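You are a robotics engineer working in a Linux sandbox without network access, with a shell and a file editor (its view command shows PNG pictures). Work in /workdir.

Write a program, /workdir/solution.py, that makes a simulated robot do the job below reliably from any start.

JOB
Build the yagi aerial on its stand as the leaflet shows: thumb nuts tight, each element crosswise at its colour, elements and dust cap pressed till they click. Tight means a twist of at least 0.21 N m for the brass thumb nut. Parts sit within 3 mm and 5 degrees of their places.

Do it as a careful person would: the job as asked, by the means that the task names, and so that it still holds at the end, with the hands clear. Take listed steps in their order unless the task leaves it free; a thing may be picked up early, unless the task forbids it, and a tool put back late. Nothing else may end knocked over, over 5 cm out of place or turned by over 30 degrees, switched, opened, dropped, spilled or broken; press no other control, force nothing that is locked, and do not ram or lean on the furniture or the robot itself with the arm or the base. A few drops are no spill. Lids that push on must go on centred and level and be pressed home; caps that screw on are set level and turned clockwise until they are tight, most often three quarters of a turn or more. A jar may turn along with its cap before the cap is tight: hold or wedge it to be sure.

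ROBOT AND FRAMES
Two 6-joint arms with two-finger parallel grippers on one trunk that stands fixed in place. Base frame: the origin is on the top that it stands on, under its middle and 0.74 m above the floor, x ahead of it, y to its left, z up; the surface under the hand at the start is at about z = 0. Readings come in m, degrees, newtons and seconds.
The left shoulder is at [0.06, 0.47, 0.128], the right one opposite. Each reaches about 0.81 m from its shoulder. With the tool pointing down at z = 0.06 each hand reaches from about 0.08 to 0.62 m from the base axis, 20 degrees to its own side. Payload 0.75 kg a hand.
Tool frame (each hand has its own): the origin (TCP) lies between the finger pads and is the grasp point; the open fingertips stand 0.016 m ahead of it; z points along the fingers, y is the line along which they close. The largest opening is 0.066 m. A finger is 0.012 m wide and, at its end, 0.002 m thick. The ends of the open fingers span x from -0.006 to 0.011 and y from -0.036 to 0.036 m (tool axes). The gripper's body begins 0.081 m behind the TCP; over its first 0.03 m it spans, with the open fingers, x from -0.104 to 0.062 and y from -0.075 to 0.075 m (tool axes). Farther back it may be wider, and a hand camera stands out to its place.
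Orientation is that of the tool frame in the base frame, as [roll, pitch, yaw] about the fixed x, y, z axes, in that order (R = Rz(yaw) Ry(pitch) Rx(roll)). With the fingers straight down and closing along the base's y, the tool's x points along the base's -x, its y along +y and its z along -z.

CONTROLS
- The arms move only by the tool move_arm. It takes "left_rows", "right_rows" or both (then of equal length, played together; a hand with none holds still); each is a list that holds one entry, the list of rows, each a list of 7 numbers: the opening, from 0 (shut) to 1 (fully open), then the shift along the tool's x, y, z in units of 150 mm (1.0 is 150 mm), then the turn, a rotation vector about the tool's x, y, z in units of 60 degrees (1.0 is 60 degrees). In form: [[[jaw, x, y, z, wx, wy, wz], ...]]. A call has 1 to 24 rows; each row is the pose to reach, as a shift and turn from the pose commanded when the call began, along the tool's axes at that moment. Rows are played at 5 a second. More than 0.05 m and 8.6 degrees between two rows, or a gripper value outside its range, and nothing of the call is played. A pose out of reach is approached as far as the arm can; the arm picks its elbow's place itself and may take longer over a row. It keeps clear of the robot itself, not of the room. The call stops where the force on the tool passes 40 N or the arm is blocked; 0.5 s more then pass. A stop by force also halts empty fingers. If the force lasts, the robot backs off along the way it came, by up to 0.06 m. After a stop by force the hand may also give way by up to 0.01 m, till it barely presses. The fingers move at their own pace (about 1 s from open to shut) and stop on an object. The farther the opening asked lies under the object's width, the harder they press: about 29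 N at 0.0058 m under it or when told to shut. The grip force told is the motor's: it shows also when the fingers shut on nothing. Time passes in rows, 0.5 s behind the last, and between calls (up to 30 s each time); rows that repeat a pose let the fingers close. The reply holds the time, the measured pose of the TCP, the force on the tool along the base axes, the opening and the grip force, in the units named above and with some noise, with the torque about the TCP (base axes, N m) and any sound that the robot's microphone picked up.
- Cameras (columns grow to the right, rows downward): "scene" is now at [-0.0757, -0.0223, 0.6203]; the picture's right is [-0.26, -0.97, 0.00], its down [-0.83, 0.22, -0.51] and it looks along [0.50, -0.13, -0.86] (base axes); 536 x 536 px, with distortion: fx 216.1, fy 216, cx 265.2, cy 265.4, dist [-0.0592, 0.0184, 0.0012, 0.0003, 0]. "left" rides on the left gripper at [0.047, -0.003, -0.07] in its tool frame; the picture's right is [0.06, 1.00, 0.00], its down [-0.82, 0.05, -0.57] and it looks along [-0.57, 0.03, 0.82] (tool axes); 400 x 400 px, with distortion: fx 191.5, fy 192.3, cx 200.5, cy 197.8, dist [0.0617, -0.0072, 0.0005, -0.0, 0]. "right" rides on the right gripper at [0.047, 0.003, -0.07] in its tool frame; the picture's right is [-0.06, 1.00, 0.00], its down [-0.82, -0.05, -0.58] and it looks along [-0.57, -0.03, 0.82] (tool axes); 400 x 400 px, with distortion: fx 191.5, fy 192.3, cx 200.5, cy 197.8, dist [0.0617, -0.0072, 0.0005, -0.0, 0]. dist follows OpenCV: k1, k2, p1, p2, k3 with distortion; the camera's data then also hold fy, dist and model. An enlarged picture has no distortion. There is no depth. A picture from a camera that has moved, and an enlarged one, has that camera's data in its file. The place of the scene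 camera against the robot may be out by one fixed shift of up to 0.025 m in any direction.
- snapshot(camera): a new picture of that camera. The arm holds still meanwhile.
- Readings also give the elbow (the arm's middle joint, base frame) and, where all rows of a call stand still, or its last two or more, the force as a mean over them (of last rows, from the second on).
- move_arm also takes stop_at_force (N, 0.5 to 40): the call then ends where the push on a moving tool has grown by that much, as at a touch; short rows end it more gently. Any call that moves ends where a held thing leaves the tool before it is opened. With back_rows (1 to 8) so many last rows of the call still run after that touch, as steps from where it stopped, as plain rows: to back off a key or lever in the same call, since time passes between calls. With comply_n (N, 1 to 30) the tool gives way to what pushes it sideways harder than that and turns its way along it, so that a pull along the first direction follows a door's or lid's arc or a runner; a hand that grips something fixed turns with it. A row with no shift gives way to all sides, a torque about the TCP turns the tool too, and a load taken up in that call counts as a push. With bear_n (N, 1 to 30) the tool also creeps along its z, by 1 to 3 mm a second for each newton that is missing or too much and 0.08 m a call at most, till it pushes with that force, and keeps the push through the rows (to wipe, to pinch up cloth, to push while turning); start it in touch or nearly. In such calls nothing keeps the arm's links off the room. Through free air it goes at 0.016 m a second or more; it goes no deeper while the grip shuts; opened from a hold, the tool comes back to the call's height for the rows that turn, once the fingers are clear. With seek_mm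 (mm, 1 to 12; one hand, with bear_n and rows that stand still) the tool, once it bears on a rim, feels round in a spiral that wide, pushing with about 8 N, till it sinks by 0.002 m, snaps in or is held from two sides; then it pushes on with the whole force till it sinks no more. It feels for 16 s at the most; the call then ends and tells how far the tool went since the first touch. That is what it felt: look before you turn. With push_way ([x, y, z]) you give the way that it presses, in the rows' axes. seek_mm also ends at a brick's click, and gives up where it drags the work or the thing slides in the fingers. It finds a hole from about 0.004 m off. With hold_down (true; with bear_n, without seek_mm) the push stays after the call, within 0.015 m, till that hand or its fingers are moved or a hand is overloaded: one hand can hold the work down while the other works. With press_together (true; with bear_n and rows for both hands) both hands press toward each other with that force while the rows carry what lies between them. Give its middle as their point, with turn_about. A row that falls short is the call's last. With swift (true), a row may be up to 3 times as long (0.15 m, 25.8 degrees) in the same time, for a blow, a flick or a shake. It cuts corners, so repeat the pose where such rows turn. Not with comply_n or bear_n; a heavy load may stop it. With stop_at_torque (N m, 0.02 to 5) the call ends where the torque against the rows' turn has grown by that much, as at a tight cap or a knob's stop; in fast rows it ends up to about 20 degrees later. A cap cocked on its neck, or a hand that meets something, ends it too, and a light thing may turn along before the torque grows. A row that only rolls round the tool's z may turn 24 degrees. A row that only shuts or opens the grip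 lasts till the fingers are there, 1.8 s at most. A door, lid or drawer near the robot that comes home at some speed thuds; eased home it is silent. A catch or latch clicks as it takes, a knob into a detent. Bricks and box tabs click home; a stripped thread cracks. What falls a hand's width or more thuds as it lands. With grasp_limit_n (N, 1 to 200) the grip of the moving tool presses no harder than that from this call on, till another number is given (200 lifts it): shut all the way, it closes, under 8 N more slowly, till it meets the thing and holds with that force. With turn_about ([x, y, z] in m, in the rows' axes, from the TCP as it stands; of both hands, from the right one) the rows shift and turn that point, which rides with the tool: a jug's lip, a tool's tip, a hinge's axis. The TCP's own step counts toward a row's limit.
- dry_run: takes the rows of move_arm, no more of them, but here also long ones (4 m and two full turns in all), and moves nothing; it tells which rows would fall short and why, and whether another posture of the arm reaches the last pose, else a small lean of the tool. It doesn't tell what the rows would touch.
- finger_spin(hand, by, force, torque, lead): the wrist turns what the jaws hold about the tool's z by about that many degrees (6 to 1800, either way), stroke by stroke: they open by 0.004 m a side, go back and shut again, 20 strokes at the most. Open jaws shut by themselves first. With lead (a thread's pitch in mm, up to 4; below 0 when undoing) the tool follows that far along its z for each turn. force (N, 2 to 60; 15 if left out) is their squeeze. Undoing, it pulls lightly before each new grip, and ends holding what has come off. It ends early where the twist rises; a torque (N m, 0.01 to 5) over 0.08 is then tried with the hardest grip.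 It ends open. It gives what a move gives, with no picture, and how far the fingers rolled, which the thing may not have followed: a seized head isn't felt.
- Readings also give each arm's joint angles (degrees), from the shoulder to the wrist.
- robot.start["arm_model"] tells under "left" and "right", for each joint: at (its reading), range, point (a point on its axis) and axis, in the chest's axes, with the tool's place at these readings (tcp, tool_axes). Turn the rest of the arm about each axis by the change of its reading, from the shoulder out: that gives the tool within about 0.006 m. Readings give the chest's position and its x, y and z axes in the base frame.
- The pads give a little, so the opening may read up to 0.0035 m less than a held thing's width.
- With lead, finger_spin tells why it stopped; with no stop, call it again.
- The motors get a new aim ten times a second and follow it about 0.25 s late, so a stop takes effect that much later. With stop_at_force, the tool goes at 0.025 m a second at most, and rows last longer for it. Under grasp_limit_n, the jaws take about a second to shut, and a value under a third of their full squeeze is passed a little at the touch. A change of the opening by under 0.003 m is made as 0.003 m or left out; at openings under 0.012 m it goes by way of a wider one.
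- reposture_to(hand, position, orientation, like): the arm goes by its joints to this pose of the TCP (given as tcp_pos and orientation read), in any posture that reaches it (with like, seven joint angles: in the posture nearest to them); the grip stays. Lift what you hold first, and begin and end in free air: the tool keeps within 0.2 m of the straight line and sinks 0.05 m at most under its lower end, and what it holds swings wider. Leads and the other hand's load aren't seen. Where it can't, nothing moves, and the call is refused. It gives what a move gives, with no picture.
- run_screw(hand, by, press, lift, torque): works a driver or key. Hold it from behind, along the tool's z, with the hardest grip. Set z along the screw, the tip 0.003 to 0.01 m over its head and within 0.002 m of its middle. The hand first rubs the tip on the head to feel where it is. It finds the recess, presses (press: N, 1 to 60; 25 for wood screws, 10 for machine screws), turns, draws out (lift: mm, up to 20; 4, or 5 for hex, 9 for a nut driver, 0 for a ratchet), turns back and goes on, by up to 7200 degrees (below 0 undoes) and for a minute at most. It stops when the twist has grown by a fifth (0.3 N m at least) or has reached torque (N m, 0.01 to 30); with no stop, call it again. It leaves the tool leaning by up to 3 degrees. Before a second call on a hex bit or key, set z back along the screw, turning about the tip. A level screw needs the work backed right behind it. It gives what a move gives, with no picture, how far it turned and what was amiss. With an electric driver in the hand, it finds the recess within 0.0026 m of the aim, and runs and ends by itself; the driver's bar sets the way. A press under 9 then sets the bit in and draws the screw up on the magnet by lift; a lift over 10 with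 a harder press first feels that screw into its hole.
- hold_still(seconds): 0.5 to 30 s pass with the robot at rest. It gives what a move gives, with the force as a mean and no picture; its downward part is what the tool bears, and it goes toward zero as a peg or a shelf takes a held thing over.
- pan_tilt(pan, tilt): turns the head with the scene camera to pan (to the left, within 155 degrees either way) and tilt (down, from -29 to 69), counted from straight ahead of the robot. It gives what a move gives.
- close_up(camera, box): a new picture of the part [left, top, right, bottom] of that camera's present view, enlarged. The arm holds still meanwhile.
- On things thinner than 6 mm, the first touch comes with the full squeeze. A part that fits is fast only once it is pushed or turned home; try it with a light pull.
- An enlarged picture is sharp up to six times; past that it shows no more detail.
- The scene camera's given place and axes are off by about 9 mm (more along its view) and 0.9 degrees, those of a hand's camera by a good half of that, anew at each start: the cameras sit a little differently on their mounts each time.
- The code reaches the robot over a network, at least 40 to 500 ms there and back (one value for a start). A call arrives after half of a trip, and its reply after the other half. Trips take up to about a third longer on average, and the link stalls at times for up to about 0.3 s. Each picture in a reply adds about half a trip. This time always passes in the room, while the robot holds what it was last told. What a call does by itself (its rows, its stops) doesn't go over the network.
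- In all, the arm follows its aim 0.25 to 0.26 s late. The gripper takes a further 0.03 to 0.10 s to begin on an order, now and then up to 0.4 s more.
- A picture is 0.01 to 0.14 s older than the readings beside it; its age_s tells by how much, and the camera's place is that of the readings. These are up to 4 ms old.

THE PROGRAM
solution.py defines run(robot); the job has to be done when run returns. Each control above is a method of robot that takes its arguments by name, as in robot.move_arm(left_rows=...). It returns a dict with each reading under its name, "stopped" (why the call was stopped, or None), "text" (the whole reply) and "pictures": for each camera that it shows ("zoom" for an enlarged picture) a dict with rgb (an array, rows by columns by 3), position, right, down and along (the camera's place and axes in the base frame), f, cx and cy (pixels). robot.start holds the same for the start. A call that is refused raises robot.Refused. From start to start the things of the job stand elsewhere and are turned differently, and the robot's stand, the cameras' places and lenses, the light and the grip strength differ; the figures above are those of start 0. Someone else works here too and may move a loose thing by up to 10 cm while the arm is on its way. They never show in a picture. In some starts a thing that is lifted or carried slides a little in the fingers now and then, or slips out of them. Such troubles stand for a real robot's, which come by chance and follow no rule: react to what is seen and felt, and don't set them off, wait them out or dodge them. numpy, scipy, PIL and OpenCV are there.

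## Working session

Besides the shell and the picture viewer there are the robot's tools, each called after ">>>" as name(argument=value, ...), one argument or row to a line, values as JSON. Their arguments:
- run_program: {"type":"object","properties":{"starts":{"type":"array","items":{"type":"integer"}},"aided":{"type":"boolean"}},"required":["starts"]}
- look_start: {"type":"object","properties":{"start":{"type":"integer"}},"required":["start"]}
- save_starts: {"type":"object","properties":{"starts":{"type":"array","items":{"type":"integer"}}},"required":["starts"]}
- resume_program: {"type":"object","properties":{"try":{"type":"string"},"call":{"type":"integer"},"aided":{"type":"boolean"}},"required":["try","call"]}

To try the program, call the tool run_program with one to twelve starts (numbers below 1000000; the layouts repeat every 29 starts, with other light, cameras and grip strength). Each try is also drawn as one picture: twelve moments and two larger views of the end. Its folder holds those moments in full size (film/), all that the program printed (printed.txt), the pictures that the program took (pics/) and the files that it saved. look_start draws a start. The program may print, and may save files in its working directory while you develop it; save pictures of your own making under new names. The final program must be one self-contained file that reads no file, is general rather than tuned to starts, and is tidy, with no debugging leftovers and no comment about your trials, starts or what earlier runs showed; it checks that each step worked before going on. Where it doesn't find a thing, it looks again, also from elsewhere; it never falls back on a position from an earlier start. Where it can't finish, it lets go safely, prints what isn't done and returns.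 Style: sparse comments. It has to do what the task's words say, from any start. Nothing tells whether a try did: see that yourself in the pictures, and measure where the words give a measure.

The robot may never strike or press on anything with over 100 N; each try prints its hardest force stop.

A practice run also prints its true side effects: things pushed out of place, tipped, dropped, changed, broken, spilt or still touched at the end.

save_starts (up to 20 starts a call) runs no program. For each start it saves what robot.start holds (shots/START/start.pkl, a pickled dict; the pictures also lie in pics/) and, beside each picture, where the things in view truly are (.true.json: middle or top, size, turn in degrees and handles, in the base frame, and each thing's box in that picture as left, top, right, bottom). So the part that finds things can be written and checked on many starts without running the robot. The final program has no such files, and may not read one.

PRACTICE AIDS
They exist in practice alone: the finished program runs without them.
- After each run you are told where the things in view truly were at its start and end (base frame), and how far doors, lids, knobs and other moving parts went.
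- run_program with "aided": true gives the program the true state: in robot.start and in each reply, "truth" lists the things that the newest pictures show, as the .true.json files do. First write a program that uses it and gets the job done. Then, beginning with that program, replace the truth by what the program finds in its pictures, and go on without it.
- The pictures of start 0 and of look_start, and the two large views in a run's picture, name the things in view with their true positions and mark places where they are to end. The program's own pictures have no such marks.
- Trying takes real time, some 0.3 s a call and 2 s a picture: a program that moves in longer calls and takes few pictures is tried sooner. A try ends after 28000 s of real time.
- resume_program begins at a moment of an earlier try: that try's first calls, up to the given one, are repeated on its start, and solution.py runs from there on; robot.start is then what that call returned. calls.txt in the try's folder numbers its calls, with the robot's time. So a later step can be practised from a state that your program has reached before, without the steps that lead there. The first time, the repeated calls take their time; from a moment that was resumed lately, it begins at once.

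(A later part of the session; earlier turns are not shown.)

```bash
cd /workdir && cat src/f_cell.py
```

```text
class Thing:
    def __init__(self, kind, T, shape=None, sure=False):
        self.kind, self.shape, self.sure = kind, shape or SHAPES[kind], sure
        self.built = self.clicked = False
        self.put(T)

    def put(self, T):
        if self.kind in ORDER and T[2, 0] > 0.3:
            T = T @ frame(R=rz(math.pi))
        self.T, self.solids, self.points = T, [s.moved(T) for s in self.shape.solids], apply(T, self.shape.points)
        self.lo, self.hi = self.points.min(0), self.points.max(0)
        self.middle = self.solids[0].corners.mean(0)


def fixture(kind, *solids):
    shape = Shape(0)
    shape.solids = list(solids)
    return Thing(kind, np.eye(4), shape)


def wires(solid, step):
    """Points on the lines between a solid's corners that lie on its surface."""
    P = [a + (b - a) * t for a, b in itertools.combinations(solid.corners, 2)
         for t in np.linspace(0, 1, 2 + int(np.linalg.norm(b - a) / step))]
    P = np.array(P)[solid.distance(np.array(P)) > -1e-4]
    return P[np.unique(np.floor(P / step), axis=0, return_index=True)[1]]


@functools.lru_cache(None)
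def gripper(width):
    """The hand at this opening (mm), in the tool's frame."""
    s = Shape(0)
    lump = Solid([mm(x, y, z) for x, z in ((-30, -76), (-72, -72), (-110, -92), (-90, -145), (-30, -145)) for y in (-32, 32)])
    s.solids = finger_solids(width * MM) + [
        block(mm(-33, -39 - width / 2, -81), mm(29, 39 + width / 2, -54)), block(mm(-39, -79, -119), mm(39, 79, -77)),
        block(mm(30, -23, -108), mm(66, 23, -67)), block(mm(-43, -39, -230), mm(43, 39, -115)), lump]
    tips = mm(*[[x, side * (width / 2 + y), 16] for x in (-1.8, 3.2, 8.2) for y in (0, 2.3) for side in (-1, 1)])
    s.points = np.vstack([tips] + [wires(solid, 0.008 if k < 2 else 0.02) for k, solid in enumerate(s.solids)])
    return s


def gap(shape, T, things, most=0.03):
    """The clearance between a shape at T and the things, up to most."""
    P = apply(T, shape.points)
    lo, hi, back = P.min(0), P.max(0), inv(T)
    for thing in things:
        if (thing.lo - hi).max() > most or (lo - thing.hi).max() > most:
            continue
        near = P[((P > thing.lo - most) & (P < thing.hi + most)).all(1)]
        if len(near):
            most = min(most, *(solid.distance(near).min() for solid in thing.solids))
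        near = apply(back, thing.points[((thing.points > lo - most) & (thing.points < hi + most)).all(1)])
        if len(near):
            most = min(most, *(solid.distance(near).min() for solid in shape.solids))
    return most


class Cell:
    """The robot, what is known of its bench, and safe ways across it."""

    def __init__(self, robot):
        self.robot = robot
        self.arms = [Arm(robot, hand) for hand in ('left', 'right')]
        self.body = [fixture('trunk', prism((0, 0), 0.06, 0, 0.04)), fixture('pole', prism((0, 0), 0.035, 0, 0.7))]
        self.body += [fixture('base', prism(arm.chain.base, 0.112, 0, 0.021, 8), prism(arm.chain.base, 0.08, 0, 0.17)) for arm in self.arms]
        self.furniture, self.parts, self.stand, self.boom = [], [], None, None
        self.scene_error, self.dice = np.eye(4), np.random.default_rng(0)

    def things(self, *without):
        every = self.body + self.furniture + [self.stand, self.boom] + self.parts
        return [t for t in every if t is not None and t not in without and all(t is not arm.load for arm in self.arms)]

    def room(self, arm, q, things, width=None, most=0.03):
        """The clearance of hand, forearm and load at these readings."""
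        T, pts, _ = arm.chain.links(q + arm.bent(q))
        hand = gripper(round((arm.width if width is None else width) / MM / 2) * 2)
        least = gap(hand, T, things, min(most, lowest(hand, T)))
        forearm = np.linspace(pts[2], pts[3], 6)
        least = min([least] + [s.distance(forearm).min() - 0.04 for t in things if t.hi[2] > 0.2 for s in t.solids])
        if arm.load is not None:
            least = gap(arm.load.shape, T @ arm.hold, things, min(least, lowest(arm.load.shape, T @ arm.hold)))
        return least

    def route(self, arm, goal, start=None):
        """Readings to pass on the way to goal, or None."""
        start, things = arm.q if start is None else start, self.things()
        ends = [(arm.pose(q), self.room(arm, q, things)) for q in (start, goal)]

        def free(a, b, margin=0.025):
            count = max(2, int(abs((b - a) * [3, 3, 2, 1, 1, 1]).max() / (0.04 if arm.load is self.boom else 0.07)))
            for t in sorted(np.arange(1, count + 1) / count, key=lambda t: abs(t - 0.5)):
                q = a + (b - a) * t
                T = arm.pose(q)
                need = min([margin] + [room - 0.002 + 10 * margin * np.linalg.norm(T[:3, 3] - U[:3, 3]) for U, room in ends])
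                if self.room(arm, q, things) < need:
                    return False
            return True

        def above(T, height):
            qs = (arm.solve(frame([*(T[:2, 3] + (arm.chain.base[:2] - T[:2, 3]) * k), max(height, T[2, 3])], T[:3, :3]), RAD) for k in (0, 0.15))
            return next((q for q in qs if q is not None), None)

        def ways():
            yield []
            for height in (0.11, 0.17, 0.24):
                up, over = (above(T, height) for T, _ in ends)
                yield from ([up], [over], [up, over])
            up, over = (above(T, 0.15) for T, _ in ends)
            for x, y, z in itertools.product((0.29, 0.25, 0.32), (0.15, 0.3, 0.0), (0.17, 0.23)):
                middle = arm.solve(frame([x, y * np.sign(arm.chain.base[1]), z], pointing(0)), 0)
                if middle is not None:
                    turn = [np.r_[middle[:5], q[5]] for q in (start, goal)]
                    yield from ([up, *turn, over], [up, turn[0], over], [up, turn[1], over])
        for way in ways():
            path = [start] + [q for q in way if q is not None] + [goal]
            if all(free(a, b) for a, b in zip(path, path[1:])):
                return path[1:]
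        for margin in (0.022, 0.012):
            path = self.explore(arm, start, goal, functools.partial(free, margin=margin))
            if path:
                return path
        return None

    def explore(self, arm, start, goal, free):
        """Grows a tree of free moves from either end till the two meet."""
        trees = [[start]], [[goal]]
        for k in range(1200):
            mine, other = trees[k % 2], trees[1 - k % 2]
            branch = mine[-self.dice.integers(min(len(mine), 8)) - 1] if k % 4 < 2 else mine[self.dice.integers(len(mine))]
            q = branch[-1] + self.dice.normal(0, [0.2, 0.15, 0.2, 0.3, 0.3, 0.6]) * self.dice.uniform(0.1, 1.3)
            if arm.chain.allows(q, 0.1) and q[4] > 0.3 and q[2] > 0.35 and abs(q[3]) < 2.4 and free(branch[-1], q):
                mine.append(branch + [q])
                nearest = min(other, key=lambda b: self.effort(b[-1], q))
                if free(q, nearest[-1]):
                    path, short = (mine[-1] + nearest[::-1])[::1 - 2 * (k % 2)], [0]
                    while short[-1] < len(path) - 1:
                        at = short[-1]
                        short.append(next(j for j in range(len(path) - 1, at, -1) if j == at + 1 or free(path[at], path[j])))
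                    return [path[j] for j in short[1:]]
        return None

    def travel(self, arm, goal):
        for other in self.arms:
            if other is not arm:
                self.park(other)
        self.drive(arm, goal)

    def drive(self, arm, goal):
        if not arm.synced:
            arm.sync()
        path = goal is not None and self.route(arm, goal)
        if not path:
            raise Trouble('no free way for the %s arm' % arm.hand)
        stop = arm.follow(path)
        if stop:
            raise Trouble(stop)

    def park(self, arm):
        goal = np.array([-72, -17, 94, 0, 103, 0]) * RAD
        if abs(arm.q - goal).max() > 0.1:
            self.drive(arm, goal)

    def viewpoints(self, arm, place, distances=(0.19,), leans=(0, -25, 20), step=30):
        """Readings at which the camera has place just above its fingers."""
        things = self.things()
        for distance, lean, yaw in itertools.product(distances, leans, range(0, 360, step)):
            T = frame(R=pointing(yaw * RAD, lean * RAD))
            T[:3, 3] = place - apply(T @ arm.mount(), unit(np.array([0, -0.36, 1])) * distance)
            q = arm.solve(T)
            if q is not None and q[4] > 0.3 and self.room(arm, q, things) > 0.028:
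                yield q

    def effort(self, a, b):
        return float(abs((a - b) * [1.5, 1.5, 1, 1, 1, 1]).max())

    def solids(self, *kinds):
        return [s for t in self.things() if t.kind in kinds for s in t.solids]

    def floor(self, p):
        low = [self.stand.solids[0]] + [t.solids[0] for t in self.furniture if t.hi[2] < 0.03]
        return max([0.0] + [s.corners[:, 2].max() for s in low if s.distance(np.r_[p[:2], 0.004]) < 0])

    def scene_views(self, pans=(0, 28, -28)):
        spots = {0: [(0.3, 0.2), (0.3, -0.2), (0.55, 0), (0.15, 0)], 28: [(0.2, 0.55), (0.48, 0.5)], -28: [(0.2, -0.55), (0.48, -0.5)]}
        views = []
        for arm in self.arms:
            self.park(arm)
        for pan in pans:
            self.robot.pan_tilt(pan=pan, tilt=56)
            whole = self.robot.snapshot(camera='scene')['pictures']['scene']
            view = View(whole, self.scene_error @ camera_pose(whole))
            for spot in spots[pan]:
                size = int(view.f * 0.8)
                corner = np.clip(view.project([*spot, 0]) - size / 2, 0, view.w - size).astype(int).tolist()
                pic = self.robot.close_up(camera='scene', box=corner + [c + size for c in corner])['pictures']['zoom']
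                views.append(View(pic, self.scene_error @ camera_pose(pic)))
        return views

    def find_fixtures(self):
        for _ in range(3):
            views = self.scene_views()
            T = find_stand(views[:4], self.solids('trunk', 'base'))
            if T is not None:
                break
        else:
            raise Trouble('the stand is not to be seen')
        self.stand = Thing('stand', frame([*T[:2, 3], 0], rz(heading(T[:, 0]))))
        self.scene_error = self.stand.T @ inv(T)
        for view in views:
            view.pose = self.scene_error @ view.pose
        self.survey(views)

    def survey(self, views=None):
        """Finds everything that the head's camera shows."""
        views = views or self.scene_views()
        if self.boom is None or not self.boom.built:
            T = find_boom(views, self.solids('trunk', 'base', 'stand'))
            if T is not None:
                self.boom = Thing('boom', frame([*T[:2, 3], 0.02], rz(heading(T[:, 0]))))
        if not self.furniture:
            self.furniture = [Thing('furniture', T, shape) for shape, T in find_furniture(views, self.solids('trunk', 'base', 'boom'))]
        self.sight(views, (0.3, 0), 1.5, False)

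    def sight(self, views, centre, size, close, covers=()):
        """Brings the list of loose parts in line with what these views show."""
        things = [t for t in self.things() if t.kind != 'pole']
        big = [s for t in things if t.kind not in STOCK or t.built for s in t.solids] + list(covers)
        hidden = [s for t in things if t.built or t.kind in ('trunk', 'base', 'boom') or t.hi[2] > 0.1 for s in t.solids] + list(covers)
        spots = [(colour, p, view) for view in views for colour, p in blobs(view, hidden)]
        if not any(t.kind == 'black' and (t.built or t.sure and np.linalg.norm(t.middle[:2] - centre) > size) for t in self.parts):
            spots += [('black', p, min(views, key=lambda v: abs(v.project(p) - v.w / 2).max())) for p in dark_spots(views, centre, size, hidden)]
        found = []
        for colour, p, view in sorted(spots, key=lambda s: abs(s[2].project(s[1]) - s[2].w / 2).max()):
            if any(colour == c and np.linalg.norm(p - t.middle) < (0.012 if close else 0.022) for c, t, _ in found):
                continue
            kind, fit = recognise(view, colour, p, big, self.floor)
            if fit.score > 0.52 and fit.shown > 0.4 or colour != 'black' and fit.score > 0.3:
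                sure = close and fit.shown > 0.65 and fit.score > 0.6 and view.pixels(MM, p) > 1.2
                sunk, back = max(0, -lowest(SHAPES[kind], fit.T)), view.eye - fit.T[:3, 3]
                found.append((colour, Thing(kind, shifted(fit.T, back * sunk / back[2]), sure=bool(sure)), fit.score))
        blacks = sorted((f for f in found if f[0] == 'black'), key=lambda f: -f[2])
        found = [thing for colour, thing, _ in found if colour != 'black'] + [f[1] for f in blacks[:1]]

        def exposed(thing):
            P = thing.solids[0].corners
            return any(v.inside(v.project(P), 6).all() and not any(s.hides(v.eye, P, 0.003).any() for s in big) for v in views)
        for old in [t for t in self.things() if t.kind in STOCK and not t.built]:
            alike = [t for t in found if COLOUR.get(t.kind, t.kind) == COLOUR.get(old.kind, old.kind)]
            twin = min(alike, key=lambda t: np.linalg.norm(t.middle - old.middle), default=None)
            apart = 1.0 if twin is None else np.linalg.norm(twin.middle - old.middle)
            if apart < 0.024:
                found.remove(twin)
                if twin.sure or not (old.sure and apart < 0.016 or close):
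                    old.kind, old.shape, old.sure = twin.kind, twin.shape, twin.sure
                    old.put(twin.T)
            elif exposed(old) and (close or old.kind != 'black' or twin):
                self.parts.remove(old)
        self.parts += found

    def measure_fingers(self, arm):
        """Where the camera sits against the fingertips: (pose in the tool's frame, information)."""
        results = []
        for width in (0.04, WIDEST):
            arm.grip(width)
            view = arm.look(mm(0, 0, 8), 0.09, True)
            guesses = [frame(view.pose[:3, 2] * depth) for depth in np.arange(-0.015, 0.016, 0.005)]
            fit = best_fit(view, finger_shape(arm.width), guesses, 45, doubt(0.01, 0.6))
            if fit.score > 0.4:
                results.append((inv(fit.T) @ view.pose, about(fit.info, fit.T[:3, 3], view.eye)))
        return results

    def calibrate(self):
        """Learns each arm's errors and the stand's true place from views of the stand."""
        sigma = np.r_[np.array([1.2, 1.2, 1.2, 2.5, 2.5, 2.5]) * RAD, np.array([0.01, 0.06, 0.1, 0.5, 0.5, 0.5]) * RAD, [0.006] * 3, [0.6 * RAD] * 3]
        prior = np.diag(np.r_[sigma, sigma, 0.03, 0.03, 0.0004, 0.03 * RAD, 0.03 * RAD, 1.5 * RAD] ** -2.0)
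        first, mounts, sights, fit_floor = self.stand.T, [], [], np.linalg.inv(doubt(0.0005, 0.12))

        def rows(k, q):
            arm, J = self.arms[k], np.zeros((6, 42))
            J[:, 18 * k:18 * k + 18], J[:, 36:] = arm.slope(q), -np.eye(6)
            J[:3, 39:] = -np.cross(np.eye(3), (arm.pose(q) @ arm.mount())[:3, 3] - self.stand.T[:3, 3]).T
            return J

        def adjust():
            for _ in range(4):
                x = np.r_[self.arms[0].errors, self.arms[1].errors, between(first, self.stand.T)]
                terms = [(np.eye(6, 42, 18 * k + 12), between(self.arms[k].mount(), M), W) for k, M, W in mounts]
                terms += [(rows(k, q), between(self.arms[k].pose(q) @ self.arms[k].mount(), self.stand.T @ M), W) for k, q, M, W in sights]
                H, g = prior.copy(), -prior @ x
                for J, r, W in terms:
                    W = W / max(1, (r @ W @ r / 20) ** 0.5)
                    H, g = H + J.T @ W @ J, g + J.T @ W @ r
                step = np.linalg.solve(H, g)
                for k, arm in enumerate(self.arms):
                    arm.errors = arm.errors + step[18 * k:18 * k + 18]
                before = self.stand.T
                self.stand.put(nudged(before, step[36:]))
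                self.scene_error = self.stand.T @ inv(before) @ self.scene_error
                for thing in self.furniture + self.parts + [self.boom] * bool(self.boom):
                    thing.put(self.stand.T @ inv(before) @ thing.T)
            return np.linalg.inv(H)

        def floored(info, floor):
            return np.linalg.inv(np.linalg.inv(info + doubt(1, 60)) + floor)
        cov = adjust()
        for k, arm in enumerate(self.arms):
            options = [(q, x) for x in (45, 130, 425) for q in self.viewpoints(arm, apply(self.stand.T, mm(x, 0, 25)), (0.22,), (0, -30, 30, -50), 30)
                       if arm.pose(q)[2, 3] > 0.115 and self.room(arm, q, self.things(), most=0.06) > 0.055]
            good = 0
            while options and good < 10:
                def gain(option):
                    J = rows(k, option[0])
                    return np.linalg.slogdet(np.eye(6) + np.linalg.solve(4 * fit_floor, J @ cov @ J.T))[1] - 1.2 * self.effort(arm.q, option[0])
                q, x = options.pop(int(np.argmax([gain(o) for o in options])))
                self.travel(arm, q)
                if not any(m[0] == k for m in mounts):
                    mounts += [(k, M, floored(info, fit_floor / 4)) for M, info in self.measure_fingers(arm)]
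                    cov = adjust()
                mark = apply(self.stand.T, mm(x, 0, 25))
                view = arm.look(mark, 0.26)
                J = rows(k, arm.q)
                vague = np.linalg.inv(about(np.linalg.inv(J @ cov @ J.T + fit_floor), view.eye, mark))
                spread = np.sqrt(np.diag(vague)[:3].max())
                offsets = [np.zeros(6)] + list(self.dice.multivariate_normal(np.zeros(6), vague, 40 if spread > 0.004 else 0))
                guesses = [nudged(frame(mark), d) @ inv(frame(mark)) @ self.stand.T for d in offsets]
                covers = arm.fingers() + self.solids('boom')
                fit = best_fit(view, SHAPES['stand'], guesses, view.pixels(0.008 + 3 * spread, mark),
                               about(np.linalg.inv(vague * 4), mark, self.stand.T[:3, 3]), covers, 5, (12, 8, 5, 3))
                if fit.score > 0.5:
                    good += 1
                    sights.append((k, arm.q, inv(fit.T) @ view.pose, floored(about(fit.info, fit.T[:3, 3], view.eye), fit_floor)))
                    cov = adjust()
                self.debug('cal', arm.hand, x, 'score', fit.score, 'spread', spread * 1e3, 'miss', (apply(fit.T, mm(x, 0, 25)) - mark) * 1e3)
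            if good < 4 or not any(m[0] == k for m in mounts):
                raise Trouble('the %s camera does not make out the stand' % arm.hand)
        self.debug('errors', [np.r_[a.errors[:12] / RAD, a.errors[12:15] * 1e3, a.errors[15:] / RAD] for a in self.arms], self.stand.T[:3, 3] * 1e3)
        self.debug('resid', np.array([between(self.arms[k].pose(q) @ self.arms[k].mount(), self.stand.T @ M) for k, q, M, W in sights]).std(0) * [1e3, 1e3, 1e3, 57, 57, 57])
```

```bash
cd /workdir && cat src/d_arm.py src/c_parts.py src/xdev.py
```

```text
WIDEST = 0.066
LEAD = np.array([[-0.15, -1.9, -0.7, 0, 0, 0], [0.15, -0.1, 0, 0, 0, 0]]) * RAD
STIFFNESS = np.array([43, 265, 227, 10, 37, 10])


class Trouble(Exception):
    """A step did not work out."""


class Arm:
    """One arm: its readings, its errors as far as they are known, and moves that allow for joint friction."""

    def __init__(self, robot, hand):
        self.robot, self.hand = robot, hand
        self.chain = Chain(robot.start['arm_model'][hand], np.array(robot.start['chest position']))
        self.lens = robot.start['pictures'][hand]
        self.nominal_eye = inv(tool_pose(robot.start, hand)) @ camera_pose(self.lens)
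        self.errors = np.zeros(18)
        self.lead, self.way = LEAD.copy(), np.zeros(6, int)
        self.synced, self.clicked, self.asked = False, False, {}
        self.jaw, self.load, self.hold, self.origin = 1.0, None, None, None
        self.note(robot.start)
        self.aim, self.order = self.q.copy(), self.chain.fk(self.q)

    def angles(self, T):
        q = self.chain.ik(T)
        return self.chain.refined(self.q, T) if q is None or abs(q - self.q).max() > 0.02 else q

    def listen(self, reply):
        self.clicked |= bool(re.search('heard.*(snap|click)', reply.get('text', '')))
        return reply

    def note(self, reply):
        self.reply = self.listen(reply)
        self.q = np.array(reply[self.hand + '_joint angles'])[Chain.USED] * RAD
        self.q = self.angles(tool_pose(reply, self.hand))
        self.width = reply[self.hand + '_gripper_width']
        return reply

    def bent(self, q, errors=None):
        e = self.errors if errors is None else errors
        return e[:6] + e[6:12] * self.chain.weight(q)

    def pose(self, q=None, errors=None):
        q = self.q if q is None else q
        return self.chain.fk(q + self.bent(q, errors))

    def mount(self, errors=None):
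        return nudged(self.nominal_eye, (self.errors if errors is None else errors)[12:])

    def slope(self, q):
        """How the camera's pose changes with each of the errors."""
        T, pts, axes = self.chain.links(q + self.bent(q))
        J = np.hstack([np.cross(axes, apply(T, self.mount()[:3, 3]) - pts), axes]).T
        return np.hstack([J, J * self.chain.weight(q), np.kron(np.eye(2), T[:3, :3])])

    def solve(self, T, margin=4 * RAD):
        """The readings at which the tool is truly at T, or None."""
        q = self.chain.ik(T)
        if q is None:
            return None
        q = q - self.bent(q - self.bent(q))
        return q if self.chain.allows(q, margin) else None

    def sync(self):
        """Makes the commanded pose known again, by commanding the present one."""
        T = self.chain.fk(self.q)
        with contextlib.suppress(self.robot.Refused):
            self.note(self.robot.reposture_to(hand=self.hand, position=list(T[:3, 3]), like=self.reply[self.hand + '_joint angles'],
                                              orientation=list(Rotation.from_matrix(T[:3, :3]).as_euler('xyz', degrees=True))))
            self.aim, self.order, self.lead, self.synced = self.angles(T), T, LEAD.copy(), True

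    def row(self, T):
        D = inv(self.order) @ T
        return np.r_[self.jaw, D[:3, 3] / 0.15, rotvec(D[:3, :3]) / RAD / 60].tolist()

    def play(self, rows, aim, order, **options):
        """Plays rows that end at the joint aim and the pose order; returns why they stopped, if they did."""
        reply = self.note(self.robot.move_arm(**{self.hand + '_rows': [rows]}, **options))
        self.aim, self.order = aim, order
        if reply['stopped'] or 'out of reach' in reply['text']:
            self.aim, self.order, self.synced = self.q.copy(), tool_pose(reply, self.hand), False
            if not reply['stopped']:
                self.sync()
        return reply['stopped']

    def send(self, aims, **options):
        """Plays joint aims as rows."""
        legs = [step for a, b in zip([self.aim] + aims, aims) for step in self.chain.steps(a, b)]
        stop = self.play([self.row(T) for _, T in legs[:24]], *legs[:24][-1], **options)
        return self.send([q for q, _ in legs[24:]], **options) if legs[24:] and not stop else stop

    def permitted(self, T):
        """Whether the robot lets the tool come so near its own body."""
        key = tuple(np.round(np.r_[T[:3, 3] / 0.002, T[:3, 1:3].ravel() / 0.1]))
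        if key not in self.asked:
            self.asked[key] = 'no clear posture' not in self.robot.dry_run(**{self.hand + '_rows': [[self.row(T)]]})['text']
        return self.asked[key]

    def follow(self, path, learn=True, **options):
        """Goes along a path of readings; each joint is led by what it lagged when it last went that way."""
        before, aims, joints = self.q, [], np.arange(6)
        aim, at, way = self.aim, self.q, self.way
        for q in path:
            moving = (abs(q - at) > 0.04 * RAD) | (joints > 2)
            way = np.where(moving, (q > at) & (joints < 3), way)
            aim, at = np.where(moving, q + self.lead[way, joints], aim), np.where(moving, q, at)
            aims.append(aim)
        stop = self.send(aims + [aim], **options)
        self.way = way
        if learn and not stop:
            miss = path[-1] - self.q
            sure = (abs(self.q - before) > 0.05 * RAD) | (miss * (2 * way - 1) > 0) | (joints > 2)
            change = np.clip(aim - self.q - self.lead[way, joints], -0.6 * RAD, 0.6 * RAD)
            self.lead[way, joints] += sure * change * [0.4, 0.6, 0.5, 0.3, 0.3, 0.3]
            self.lead[1 - way, joints] += sure * change * [0.25, 0.1, 0.3, 0, 0, 0]
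            self.synced &= bool(abs(self.lead - LEAD).max() < 1.7 * RAD)
        return stop

    def grip(self, width, **options):
        self.jaw = float(np.clip(width / WIDEST, 0, 1))
        self.send([self.aim], **options)
        return self.width

    def take(self, thing):
        self.grip(0)
        self.load, self.hold, self.origin = thing, inv(self.pose()) @ thing.T, self.pose()
        return self.width

    def roll(self, angle, pace=23 * RAD, rest=0, **options):
        """Turns the last joint alone, clockwise as seen along the fingers."""
        count = int(np.clip(math.ceil(abs(angle) / pace), 1, 24 - rest))
        turns = np.cumsum([angle / count] * count + [0] * rest).tolist()
        rows = [[self.jaw, 0, 0, 0, 0, 0, turn / RAD / 60] for turn in turns]
        return self.play(rows, self.aim + np.eye(6)[5] * angle * self.chain.side, self.order @ frame(R=rz(angle)), **options)

    def line(self, T, step=0.01):
        """Readings along the straight way to T, or None."""
        start = self.pose()
        x = between(start, T)
        count = max(1, math.ceil(np.linalg.norm(x[:3]) / step), math.ceil(np.linalg.norm(x[3:]) / (step * 8)))
        path = [self.solve(nudged(start, x * k / count), RAD) for k in range(1, count + 1)]
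        if any(q is None for q in path) or abs(np.diff([self.q] + path, axis=0)).max() > 1:
            return None
        return path

    def move(self, T, step=0.01, **options):
        path = self.line(T, step)
        if path is None:
            raise Trouble('a pose is out of reach')
        return self.follow(path, **options)

    def settle(self, T, within=0.0007, point=(0, 0, 0), tries=5):
        """Corrects the tool's pose until this point of it is near where T has it; height counts half."""
        for left in range(tries, -1, -1):
            miss = np.linalg.norm((apply(self.pose(), point) - apply(T, point)) * [1, 1, 0.5])
            if miss < within or not left:
                return miss
            self.move(T, 0.02)

    def bear(self, T, force, point, stir=0.0):
        """Aims beyond T so far that this point of the tool presses straight down with about that force; it may circle by stir (m)."""
        circle = [self.solve(shifted(T, rz(a * RAD) @ EX * stir * (a < 400)), 0) for a in (range(0, 500, 60) if stir else (0, 0))]
        if any(q is None for q in circle):
            raise Trouble('a pose is out of reach')
        strain = self.chain.jacobian(circle[-1]).T @ np.r_[-EZ, np.cross(T[:3, :3] @ point, -EZ)] * force / STIFFNESS
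        return self.follow([self.q + (circle[-1] + strain - self.q) * t for t in (0.4, 0.6, 0.8)] + [q + strain for q in circle], False)

    def look(self, place, span, held=False):
        """An enlarged view of span (m) round a place; with held, in the tool's frame."""
        lens = self.lens
        p = apply(inv(self.mount() if held else self.pose() @ self.mount()), place)
        depth, side = max(p[2], 0.03), len(lens['rgb'])
        size = int(np.clip(span * lens['f'] / depth, side / 6, side))
        corner = np.clip([lens['cx'], lens['cy']] + lens['f'] * p[:2] / depth - size / 2, 0, side - size).astype(int).tolist()
        pic = self.listen(self.robot.close_up(camera=self.hand, box=corner + [c + size for c in corner]))['pictures']['zoom']
        self.q = self.angles(camera_pose(pic) @ inv(self.nominal_eye))
        return View(pic, self.mount() if held else self.pose() @ self.mount())

    def fingers(self, held=False):
        return [s if held else s.moved(self.pose()) for s in finger_solids(self.width)]


MM = 0.001
STUDS = (0.0, 0.055)
SOCKETS = 0.1 + 0.03 * np.arange(13)
ORDER = ['black', 'white'] + ['red'] * 3 + ['yellow'] * 4 + ['blue'] * 4
SEAT = 0.06
PEG = 0.012


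def mm(*values):
    return np.array(values, float) * MM


def pegged(thick, wide, high, round_=0.6, peg=12.0):
    """A body on a square peg. Origin under the body, z toward the head, y along the rod."""
    s = Shape(1.3 * MM)
    s.box(mm(-thick / 2, -wide / 2, 0), mm(thick / 2, wide / 2, high), round_ * MM)
    s.box(mm(-4, -4, 1.1 - peg), mm(4, 4, 0), top=False, bottom=False)
    for k in range(4):
        n, u = rz(k * math.pi / 2)[:, :2].T
        slope, neck, tip = unit(n - EZ), mm(0, 0, 1.1 - peg), mm(0, 0, -peg)
        s.edge((n - u) * 4 * MM + neck, (n + u) * 4 * MM + neck, n, slope, count=4)
        s.edge((n - u) * 2.9 * MM + tip, (n + u) * 2.9 * MM + tip, -EZ, slope, count=4)
    return s


def element_shape(span, wide=18, high=21, level=5, peg=12, r=1.5):
    s = pegged(12, wide, high, 1.4, peg)
    for side in (-1, 1):
        s.rod(mm(0, side * wide / 2, level), mm(0, side * span / 2, level), r * MM, (False, True), count=16, weight=0.6)
    return s


def dipole_shape():
    s = pegged(16, 24, 21, 1.4)
    s.rod(mm(0, 0, 21), mm(0, 0, 30), 4.9 * MM, (False, True), count=16)
    for side in (-1, 1):
        arc = [mm(0, side * (24.6 + 4.5 * math.sin(a)), 9.2 + 4.5 * math.cos(a)) for a in np.linspace(0, math.pi, 5)]
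        wire = [mm(0, side * 12, 13.7), *arc, mm(0, side * 12, 4.7)]
        for a, b in zip(wire, wire[1:]):
            s.rod(a, b, MM, (False, False), weight=0.7)
    return s


def nut_shape(r=15.0, high=15.0, hole=4.35, low=5.4, knurl=15.0, collar=9.0):
    """Origin in the middle of the underside."""
    s = Shape(1.5 * MM)
    s.rod(mm(0, 0, low), mm(0, 0, high), r * MM, (False, True), count=56)
    s.ring(mm(0, 0, low), -EZ, knurl * MM, count=56, weight=0.3)
    s.ring(mm(0, 0, high), EZ, -hole * MM, count=24, dark=True)
    s.ring(mm(0, 0, 0), -EZ, -5 * MM, count=24, weight=0.6)
    s.ring(mm(0, 0, 0), -EZ, collar * MM, count=56)
    s.rod(mm(0, 0, 0), mm(0, 0, low), collar * MM, (False, False), weight=0.3)
    return s


def cap_shape(r=8.0, high=14.0, bevel=0.8):
    s = Shape(1.0 * MM)
    s.rod(mm(0, 0, 0), mm(0, 0, high - bevel), r * MM, count=40)
    s.ring(mm(0, 0, 0), -EZ, -5.8 * MM, count=60, dark=True)
    s.ring(mm(0, 0, high), EZ, (r - bevel) * MM, lean=1.0, count=32, weight=0.6)
    s.solids.append(Solid(s.solids.pop().corners * [1, 1, high / (high - bevel)]))
    return s


def boom_shape(end=17.0, hole=4.2, deep=1.4, bore=4.4, sunk=1.2, mark=10.0, inner=6.0, skirt=12.0, first=100.0, second=55.0):
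    """Origin on the top face at the outer stud hole, x toward the far end."""
    s = Shape(5 * MM)
    s.box(mm(-end, -11, -20), mm(490 - end, 11, 0), 0.5 * MM)
    s.solids = [block(mm(-end, -11, -20), mm(490 - end, 11, -1.6))]
    for x in (0, second):
        s.ring(mm(x, 0, -sunk), EZ, -bore * MM, count=20, dark=True)
    for k in range(13):
        c = mm(first + 30 * k, 0, 0)
        for j in range(4):
            n, u = rz(j * math.pi / 2)[:, :2].T
            a, b = (c + ((n + e * u) * hole - EZ * deep) * MM for e in (-1, 1))
            s.edge(a, b, unit(EZ - n), -n, count=4, dark=-n)
        w = 0.3 if ORDER[k] == 'white' else 1.0
        for side in (-1, 1):
            s.edge(c + mm(-mark, side * inner, 0), c + mm(mark, side * inner, 0), EZ, EZ, count=4, weight=w / 2)
            for e in (-mark, mark):
                s.edge(c + mm(e, side * inner, 0), c + mm(e, side * 11, 0), EZ, EZ, count=2, weight=w)
                s.edge(c + mm(e, side * 11, 0), c + mm(e, side * 11, -skirt), side * EY, side * EY, count=3, weight=w)
    return s


@functools.lru_cache(None)
def socket_shape(slot):
    """The boom's top round one socket, in fine detail."""
    s = Shape(0.8 * MM)
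    s.solids = [block(mm(-17, -11, -20), mm(473, 11, -1.9))]
    for k in range(max(slot - 1, 0), min(slot + 3, 13)):
        c, w = SOCKETS[k] * EX, 0.4 if ORDER[k] == 'white' else 1.0
        for j in range(4):
            n, u = rz(j * math.pi / 2)[:, :2].T
            s.edge(*(c + (n + e * u) * 5.6 * MM for e in (-1, 1)), EZ, EZ, count=10, dark=-n)
            s.edge(*(c + ((n + e * u) * 4.2 - EZ * 1.4) * MM for e in (-1, 1)), unit(EZ - n), unit(EZ - n), count=8, dark=-n)
        for side in (-1, 1):
            s.edge(c + mm(-10.1, side * 6.15, 0), c + mm(10.1, side * 6.15, 0), EZ, EZ, count=10, weight=w / 2)
            for e in (-10.1, 10.1):
                s.edge(c + mm(e, side * 6.15, 0), c + mm(e, side * 10.3, 0), EZ, EZ, count=5, weight=w)
    return s


def stand_shape(wide=34.5, near=-26.3, far=483.0, thick=8.2, b0=-18.4, b1=75.8, bw=17.6, r0=379.2, r1=408.3, stud=72.3, sr=3.5,
                bolt1=108.4, bolt2=453.8, bolty=24.15, second=55.0):
    """Origin on the bench under the outer stud, x toward the rest block."""
    s = Shape(5 * MM)
    s.box(mm(near, -wide, 0), mm(far, wide, thick), MM)
    s.box(mm(b0, -bw, thick), mm(b1, bw, 40), MM)
    s.box(mm(r0, -bw, thick), mm(r1, bw, 40), MM)
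    s.step = 2.5 * MM
    for x in (0, second):
        s.rod(mm(x, 0, 40), mm(x, 0, stud), sr * MM, count=12, weight=1.5)
    for x in (bolt1, bolt2):
        for y in (-bolty, bolty):
            s.ring(mm(x, y, 12), EZ, 4.6 * MM, count=12)
            s.solids.append(block(mm(x - 4.5, y - 4.5, thick), mm(x + 4.5, y + 4.5, 11.5)))
    return s


def box_shape(length, width, height):
    s = Shape(5 * MM)
    s.box([-length / 2, -width / 2, 0], [length / 2, width / 2, height], MM)
    return s


def finger_shape(width):
    """Outline of the fingertips as the hand's camera sees it."""
    s = Shape(1.0 * MM)
    for side in (-1, 1):
        def at(x, y, z):
            return (mm(x, y, z) + EY * width / 2) * [1, side, 1]
        near, far, outer = at(8.2, 0.3, 16), at(-1.8, 0.3, 16), at(8.2, 2.3, 16)
        s.edge(near, far, -side * EY, -side * EY, count=10, dark=side * EY)
        s.edge(far, far + 0.35 * (at(-25.6, 6.9, -54) - far), -side * EY, -side * EY, count=20, dark=side * EY)
        s.edge(outer, outer + 0.35 * (at(20.2, 25.9, -40) - outer), EX, EX, count=20, dark=-side * EY)
    return s


def finger_solids(width):
    """The two fingers at this opening, in the tool frame."""
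    hull = mm([8.2, 0, 16], [-1.8, 0, 16], [8.2, 2.3, 16], [-1.8, 2.3, 16], [20, 4, -40], [20, 27, -40],
              [-27, 6, -56], [-21, 33, -56], [24, 4, -56], [24, 33, -56])
    return [Solid((hull + EY * width / 2) * [1, side, 1]) for side in (-1, 1)]


def joined(*placed):
    s = Shape(0)
    for shape, T in placed:
        t = np.array(shape.rows)
        t[:, :3] = apply(T, t[:, :3])
        for k in (3, 6, 9, 12):
            t[:, k:k + 3] = t[:, k:k + 3] @ T[:3, :3].T
        s.rows += t.tolist()
        s.solids += [x.moved(T) for x in shape.solids]
    return s


import pickle,time,os,traceback
from PIL import Image
np.set_printoptions(precision=2,suppress=True,linewidth=170)
LOG=open('log.txt','w'); T0=time.time()
class Proxy:
    def __init__(s,robot): s.r=robot; s.n=0; s.start=robot.start; s.Refused=robot.Refused; s.truth={}; s.clock=0
    def __getattr__(s,k):
        f=getattr(s.r,k)
        def g(**kw):
            r=f(**kw); s.n+=1; s.clock=r.get('clock',s.clock)
            for l in r.get('text','').split('\n'):
                if l and not l.startswith(('clock','left_','right_','chest','head pan','stops so far')) and 'joints allow' not in l and k not in('close_up','snapshot','dry_run') or 'heard' in l: print('   SAY',s.n,l[:300],file=LOG,flush=True)
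            return r
        return g
def debug(self,*a): print(f'[{self.robot.n}]',*[round(float(x),3) if isinstance(x,(float,np.floating)) else x for x in a],file=LOG,flush=True)
def snap(self,tag,place=None,size=90):
    self.robot.pan_tilt(pan=0,tilt=56); w=self.robot.snapshot(camera='scene')['pictures']['scene']; v=View(w,self.scene_error@camera_pose(w))
    c=np.clip(v.project(apply(self.stand.T,mm(40,0,60)) if place is None else place)-size/2,0,536-size).astype(int).tolist()
    z=self.robot.close_up(camera='scene',box=c+[x+size for x in c])['pictures']['zoom']
    Image.fromarray(z['rgb']).save(f'snap_{self.robot.n:04d}_{tag}.png')
def save(c,name):
    arms=[{**{k:v for k,v in a.__dict__.items() if k not in('robot','chain')},'load':None if a.load is None else 'boom' if a.load is c.boom else c.parts.index(a.load)} for a in c.arms]
    th=lambda t:None if t is None else dict(kind=t.kind,T=t.T,sure=t.sure,built=t.built,corners=[s.corners for s in t.shape.solids],rows=t.shape.rows if t.kind=='furniture' else None,extra={k:v for k,v in t.__dict__.items() if k in('slot','home','clicked')})
    extra={k:v for k,v in c.__dict__.items() if k not in('robot','arms','body','furniture','parts','stand','boom') and isinstance(v,(int,float,list,dict,np.ndarray,bool))}
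    try: pickle.dumps(extra)
    except Exception: extra=dict(scene_error=c.scene_error)
    pickle.dump(dict(n=c.robot.n,start=c.robot.start,arms=arms,furniture=[th(t) for t in c.furniture],parts=[th(t) for t in c.parts],stand=th(c.stand),boom=th(c.boom),extra=extra),open(f'ck_{name}.pkl','wb'))
    c.debug('CHECKPOINT',name,'calls',c.robot.n,'clock',c.robot.clock,'real',round(time.time()-T0),'cpu',round(time.process_time()))
def load(robot,path):
    d=pickle.load(open(path,'rb')); robot.start=d['start']; robot.n=d['n']; c=Job(robot)
    for a,s in zip(c.arms,d['arms']): a.__dict__.update(s)
    def th(x):
        if x is None: return None
        sh=None
        if x['kind']=='furniture': sh=Shape(0); sh.solids=[Solid(k) for k in x['corners']]; sh.rows=x['rows']
        t=Thing(x['kind'],x['T'],sh,x['sure']); t.built=x['built']; t.__dict__.update(x.get('extra',{})); return t
    c.furniture=[th(x) for x in d['furniture']]; c.parts=[th(x) for x in d['parts']]; c.stand=th(d['stand']); c.boom=th(d['boom']); c.__dict__.update(d['extra'])
    for a in c.arms: a.load=c.boom if a.load=='boom' else None if a.load is None else c.parts[a.load]
    return c
Cell.debug=debug; Cell.snap=snap
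def trace():
    f=Arm.follow
    def g(self,path,learn=True,**o):
        q0=self.q.copy(); a0=self.aim.copy(); r=f(self,path,learn,**o)
        print('      want',(path[-1]-q0)/RAD,'aim+',(self.aim-a0)/RAD,'got',(self.q-q0)/RAD,'lag',(self.aim-self.q)/RAD,'miss',between(self.pose(path[-1]),self.pose())[:3]*1e3,len(path),file=LOG,flush=True); return r
    Arm.follow=g

def go(c,first=0,last=99):
    steps=c.steps()
    for k,(name,step) in list(enumerate(steps))[first:last]:
        c.debug('STEP',k,name)
        try: why=c.attempt(step)
        except Exception:
            print(traceback.format_exc(),file=LOG,flush=True); print('CRASH',k,traceback.format_exc()[-300:]); save(c,'crash'); return
        if why:
            c.debug('FAILED',k,why); print('FAILED',k,why); save(c,'fail'); return
        save(c,f's{k}')
    c.debug('DONE'); print('DONE')
```

```bash
cd /workdir && grep -nE "STEP|straight|   boom|seated|TROUBLE|stop|perch" runs/046_start2/log.txt | cut -c1-190 | awk 'NR<140' | tail -120
```

```text
1:[0] STEP 0 find the stand
25:[84] STEP 1 clear the stand
40:[114] STEP 2 put the boom on the studs
56:[165]    seated 0.826 [-2.4   0.01 -1.01] [ 0.29 -0.02  0.03]
58:[165] STEP 3 straighten the boom
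60:[169]    straight right 0.764 [ 0.6   0.74 -2.14]
62:[169] STEP 4 clear the bench beside the boom
70:[175] STEP 5 tighten thumb nut 1
101:   SAY 265 stopped in row 4 (left hand): the torque grew by the amount asked; the commanded pose is now the measured one
102:[265]    roll stopped in row 4 (left hand): the torque grew by the amount asked; the commanded pose is now the measured one -120.591 [-0.14, -0.21, -0.05] [-0.4, 0.1, 0.3] [283.54 131.99
106:   SAY 291 stopped in row 11 (left hand): the torque grew by the amount asked; the commanded pose is now the measured one
107:[291]    roll stopped in row 11 (left hand): the torque grew by the amount asked; the commanded pose is now the measured one -33.284 [-0.07, -0.12, -0.2] [-0.1, -0.4, 0.6] [280.32 129.76
112:[304] STEP 6 tighten thumb nut 2
138:   SAY 375 stopped in row 17 (left hand): the torque grew by the amount asked; the commanded pose is now the measured one
139:[375]    roll stopped in row 17 (left hand): the torque grew by the amount asked; the commanded pose is now the measured one 33.719 [-0.18, -0.18, -0.06] [-1.1, 2.2, -2.3] [282.37  74.84
144:[394] STEP 7 press in element 1 (black)
160:[431]    boom 0.718 [-1.14  0.32 -0.48 -0.05  0.15 -0.18] tip [-0.05 -0.83 35.3 ] [-0.2  -0.91  0.45] [1.5, 0.5, 3.5]
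162:[433]    boom 0.749 [-0.97 -0.08  0.29  0.02  0.04 -0.56] tip [ 0.77  0.75 19.41] [ 0.14 -0.54  0.56] [0.5, -0.7, 3.2]
166:[439]    boom 0.704 [-1.08 -0.13  0.13  0.03  0.11 -0.51] tip [-0.16  0.25  6.15] [-0.8  -1.86  0.6 ] [3.5, 10.3, 5.4]
168:[445] perch black right 0.621 1.0 [-1.01 -0.28  1.88 -1.74  0.25 -1.2 ]
172:[450] STEP 8 press in element 2 (white)
180:[464]    boom 0.768 [-1.57 -0.17  0.13 -0.01  0.08 -0.4 ] tip [-2.12 -1.15 32.76] [ 0.47 -0.22  0.24] [1.8, 0.6, 3.2]
182:[466]    boom 0.744 [-1.55  0.17 -0.06  0.12  0.04 -0.48] tip [-0.92  0.4  16.83] [ 0.61 -0.15  0.28] [2.0, 1.2, 4.3]
186:[473]    boom 0.711 [-1.68  0.19  0.04  0.14  0.09 -0.49] tip [-0.09  0.01  4.91] [-1.62 -6.59  0.4 ] [5.5, 6.0, 7.6]
188:[479] perch white right 0.639 0.706 [-1.41 -0.15  3.48  0.77  0.3   0.32]
192:[486] STEP 9 press in element 3 (red)
196:[491] TROUBLE the red part is not where it was
212:[537]    boom 0.728 [-2.07  0.23  0.18  0.12  0.13 -0.15] tip [-2.03 -2.24 36.83] [-0.1   0.04  0.27] [0.7, 0.6, 3.0]
214:[539]    boom 0.726 [-2.05  0.35  0.24  0.22  0.01 -0.53] tip [ 1.53  0.47 19.53] [ 0.07 -2.14  0.51] [1.6, 1.1, 3.3]
218:[546]    boom 0.72 [-2.13  0.32  0.19  0.14  0.07 -0.53] tip [0.3  0.09 3.34] [-1.4  -1.84  0.74] [3.5, 7.9, 6.9]
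220:[552] perch red right 0.655 1.0 [-1.92 -0.7   2.62 -1.91  0.25  0.37]
225:[558] STEP 10 press in element 4 (red)
233:[577]    boom 0.788 [-2.65  0.51 -0.41  0.04  0.12 -0.21] tip [ 0.78 -2.95 42.43] [-0.48 -0.59  0.51] [9.1, 8.4, -1.8]
235:[579]    boom 0.76 [-2.56  0.1  -0.17  0.13  0.06 -0.52] tip [ 0.61  1.11 21.7 ] [-0.01 -0.83  0.7 ] [1.8, 1.0, 3.3]
239:[585]    boom 0.714 [-2.56  0.39 -0.1   0.09  0.1  -0.51] tip [-0.3   0.12  6.17] [-1.26 -0.48  0.95] [3.7, 7.1, 6.3]
241:[591] perch red right 0.705 1.0 [-2.32 -0.71  2.06 -1.79 -0.16 -0.53]
246:[597] STEP 11 press in element 5 (red)
262:[657]    boom 0.77 [-2.99  0.28 -0.3   0.09  0.15 -0.19] tip [-0.79 -5.28 36.97] [-0.38 -0.21 -0.14] [1.0, 2.4, 2.8]
264:[659]    boom 0.764 [-3.06  0.25 -0.01  0.1   0.04 -0.49] tip [-0.01  0.33 18.64] [ 0.26 -0.61  0.46] [1.2, -0.2, 3.8]
268:[663]    boom 0.775 [-2.98  0.48 -0.02  0.16  0.14 -0.48] tip [-0.34  0.1   4.05] [-1.34 -3.73  0.91] [3.5, 8.3, 7.4]
272:[667] STEP 12 press in element 6 (yellow)
278:[678] TROUBLE the fingers do not get round the yellow part
294:[718]    boom 0.732 [-3.67  0.45  0.06  0.08  0.13 -0.25] tip [-1.4  -4.15 35.43] [ 0.84 -1.76  0.24] [-0.3, 1.3, 4.0]
296:[720]    boom 0.74 [-3.54  0.22  0.04  0.09  0.03 -0.48] tip [ 1.98  0.28 19.19] [ 0.27 -0.8   0.83] [3.3, 0.9, 3.8]
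300:[726]    boom 0.713 [-3.67  0.59 -0.21  0.18  0.09 -0.48] tip [-0.41 -0.38  9.84] [-0.65  0.42  0.62] [3.9, 6.4, 10.9]
302:[728]    boom 0.71 [-3.49  0.19 -0.1   0.12  0.1  -0.43] tip [-1.29  1.52 11.06] [-2.75 -1.12  2.38] [7.4, 11.9, 0.5]
304:[731]    boom 0.756 [-3.62  0.05 -0.08  0.04 -0.02 -0.51] tip [ 0.3  -0.72 18.48] [-0.   -0.09  0.44] [-5.7, -6.9, 0.3]
308:[735]    boom 0.712 [-3.61  0.25  0.03  0.1   0.16 -0.44] tip [-0.67  0.21  6.23] [-0.68 -3.42  0.92] [2.5, 10.0, 2.8]
312:[739] STEP 13 press in element 7 (yellow)
328:[776]    boom 0.754 [-4.22  0.42 -0.27  0.07  0.13 -0.27] tip [-0.58 -7.8  34.91] [-0.44 -0.2   0.18] [1.4, 0.4, 3.2]
330:[778]    boom 0.767 [-4.    0.24 -0.12  0.09  0.06 -0.48] tip [ 0.06  1.23 19.99] [ 0.6  -0.23  0.71] [2.5, -0.5, 4.9]
334:[785]    boom 0.737 [-4.09  0.48 -0.46  0.08  0.11 -0.52] tip [-0.57  0.2   6.65] [-1.04 -2.45  0.63] [1.2, 8.3, 6.3]
336:[791] perch yellow right 0.681 1.0 [-2.67 -2.01  5.38 -0.92 -1.78  0.34]
341:[799] STEP 14 press in element 8 (yellow)
357:[848]    boom 0.739 [-4.71  0.25  0.04  0.05  0.12 -0.39] tip [-2.13 -4.95 31.78] [0.46 0.28 0.33] [1.4, 0.3, 4.2]
359:[850]    boom 0.746 [-4.53  0.39 -0.23  0.1   0.07 -0.48] tip [-1.66  1.9  17.58] [0.87 0.03 0.15] [2.0, -0.4, 4.2]
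363:[857]    boom 0.777 [-4.83  0.25 -0.2   0.04  0.11 -0.49] tip [0.04 0.15 2.97] [-0.88 -3.73  0.65] [4.3, 9.4, 7.9]
367:[861] STEP 15 press in element 9 (yellow)
383:[902]    boom 0.719 [-5.24  0.35 -0.37  0.02  0.08 -0.43] tip [-1.69 -3.54 31.23] [0.41 0.12 0.51] [1.3, -0.3, 4.1]
385:[904]    boom 0.761 [-5.01  0.45 -0.25  0.06  0.05 -0.48] tip [-1.08  1.49 19.03] [0.36 0.21 0.39] [2.4, -1.0, 4.1]
389:[913]    boom 0.749 [-5.28  0.45 -0.34  0.05  0.1  -0.51] tip [-0.19  0.22  4.37] [-1.19 -4.85  0.86] [6.9, 9.3, 7.5]
393:[917] STEP 16 press in element 10 (blue)
397:[930] TROUBLE the blue part is not where it was
405:   SAY 956 stopped in row 3 (right hand): the held thing left the tool; the commanded pose is now the measured one
406:[956] TROUBLE stopped in row 3 (right hand): the held thing left the tool; the commanded pose is now the measured one
414:[971]    boom 0.688 [-5.44  0.68 -0.13  0.11  0.12 -0.25] tip [-1.5  -5.21 33.67] [ 1.06 -1.19  0.21] [2.0, 0.2, 4.0]
416:[973]    boom 0.748 [-5.58  0.66 -0.23  0.17 -0.02 -0.47] tip [ 1.66  1.46 18.25] [ 0.55 -0.31  0.57] [1.1, -0.6, 5.2]
420:[979]    boom 0.7 [-5.39  0.46 -0.17  0.03  0.06 -0.51] tip [0.37 0.18 5.38] [-2.09 -5.55  0.63] [4.1, 8.4, 5.3]
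424:[983] STEP 17 press in element 11 (blue)
440:[1018]    boom 0.706 [-5.92  0.4  -0.59  0.05  0.14 -0.38] tip [-1.42 -4.85 33.34] [-0.22  0.9   0.88] [1.1, -0.9, 4.4]
442:[1020]    boom 0.765 [-6.07  0.54 -0.47  0.12  0.05 -0.49] tip [-0.72  0.47 17.19] [ 0.18  1.15 -0.01] [2.4, -0.1, 4.5]
446:[1027]    boom 0.746 [-6.1   0.53 -0.07  0.12  0.12 -0.48] tip [-0.53  0.17  4.81] [-1.69 -2.25  0.82] [8.2, 8.2, 9.1]
450:[1031] STEP 18 press in element 12 (blue)
458:[1052]    boom 0.677 [-6.72  0.63 -0.19  0.02  0.16 -0.2 ] tip [-0.51 -6.71 35.71] [-0.68  0.17  0.49] [1.2, 0.6, 4.3]
460:[1054]    boom 0.747 [-6.45  0.59 -0.13  0.08  0.07 -0.52] tip [-0.41 -1.   19.12] [-0.15 -0.32  0.48] [1.5, -1.5, 5.7]
464:[1058]    boom 0.72 [-6.51  0.42 -0.23  0.07  0.08 -0.48] tip [-0.46  0.24  5.84] [-1.15 -1.84  0.75] [8.2, 8.2, 7.9]
466:[1064] perch blue right 0.717 1.0 [-6.57 -0.9   1.79 -1.54  0.01  0.15]
467:[1066] perch blue right 0.704 1.0 [-6.82 -0.31  1.38 -1.15 -0.17  0.26]
468:[1068] perch blue right 0.679 1.0 [-6.69 -0.58  1.19 -1.92 -0.67 -0.18]
469:[1068] TROUBLE the blue part does not click
470:[1070] perch blue right 0.627 1.0 [-6.7  -0.73  1.78 -2.33 -0.48  0.13]
486:[1117]    boom 0.221 [10.08  0.   -0.14 -0.03 -0.   -0.1 ] tip [-1.69 10.18 35.95] [0.   0.72 0.29] [1.4, -1.1, 5.4]
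487:[1117] TROUBLE the socket is not made out
495:[1137]    boom 0.24 [ 9.97  0.77 -0.69 -0.02  0.19 -0.23] tip [-2.58 11.   35.83] [-0.4   0.52  0.57] [0.6, -0.9, 5.4]
496:[1137] TROUBLE the socket is not made out
504:[1157]    boom 0.212 [ 9.74  1.08 -7.76 -0.32  0.14  0.8 ] tip [-3.18 10.04 44.15] [-0.18  0.32 -0.89] [-0.7, -1.5, 2.3]
505:[1157] TROUBLE the socket is not made out
513:[1181]    boom 0.18 [ 9.97 -1.79 -5.62  0.61 -0.18  0.42] tip [ 1.37  9.8  39.72] [-0.15 -0.43 -0.46] [0.5, -1.2, 6.9]
514:[1181] TROUBLE the socket is not made out
522:[1202]    boom 0.207 [ 10.73   6.03 -12.55  -1.42   0.31   0.3 ] tip [-7.73 13.81 48.8 ] [-0.69 -1.55 -0.  ] [1.3, 0.0, 4.5]
523:[1202] TROUBLE the socket is not made out
```

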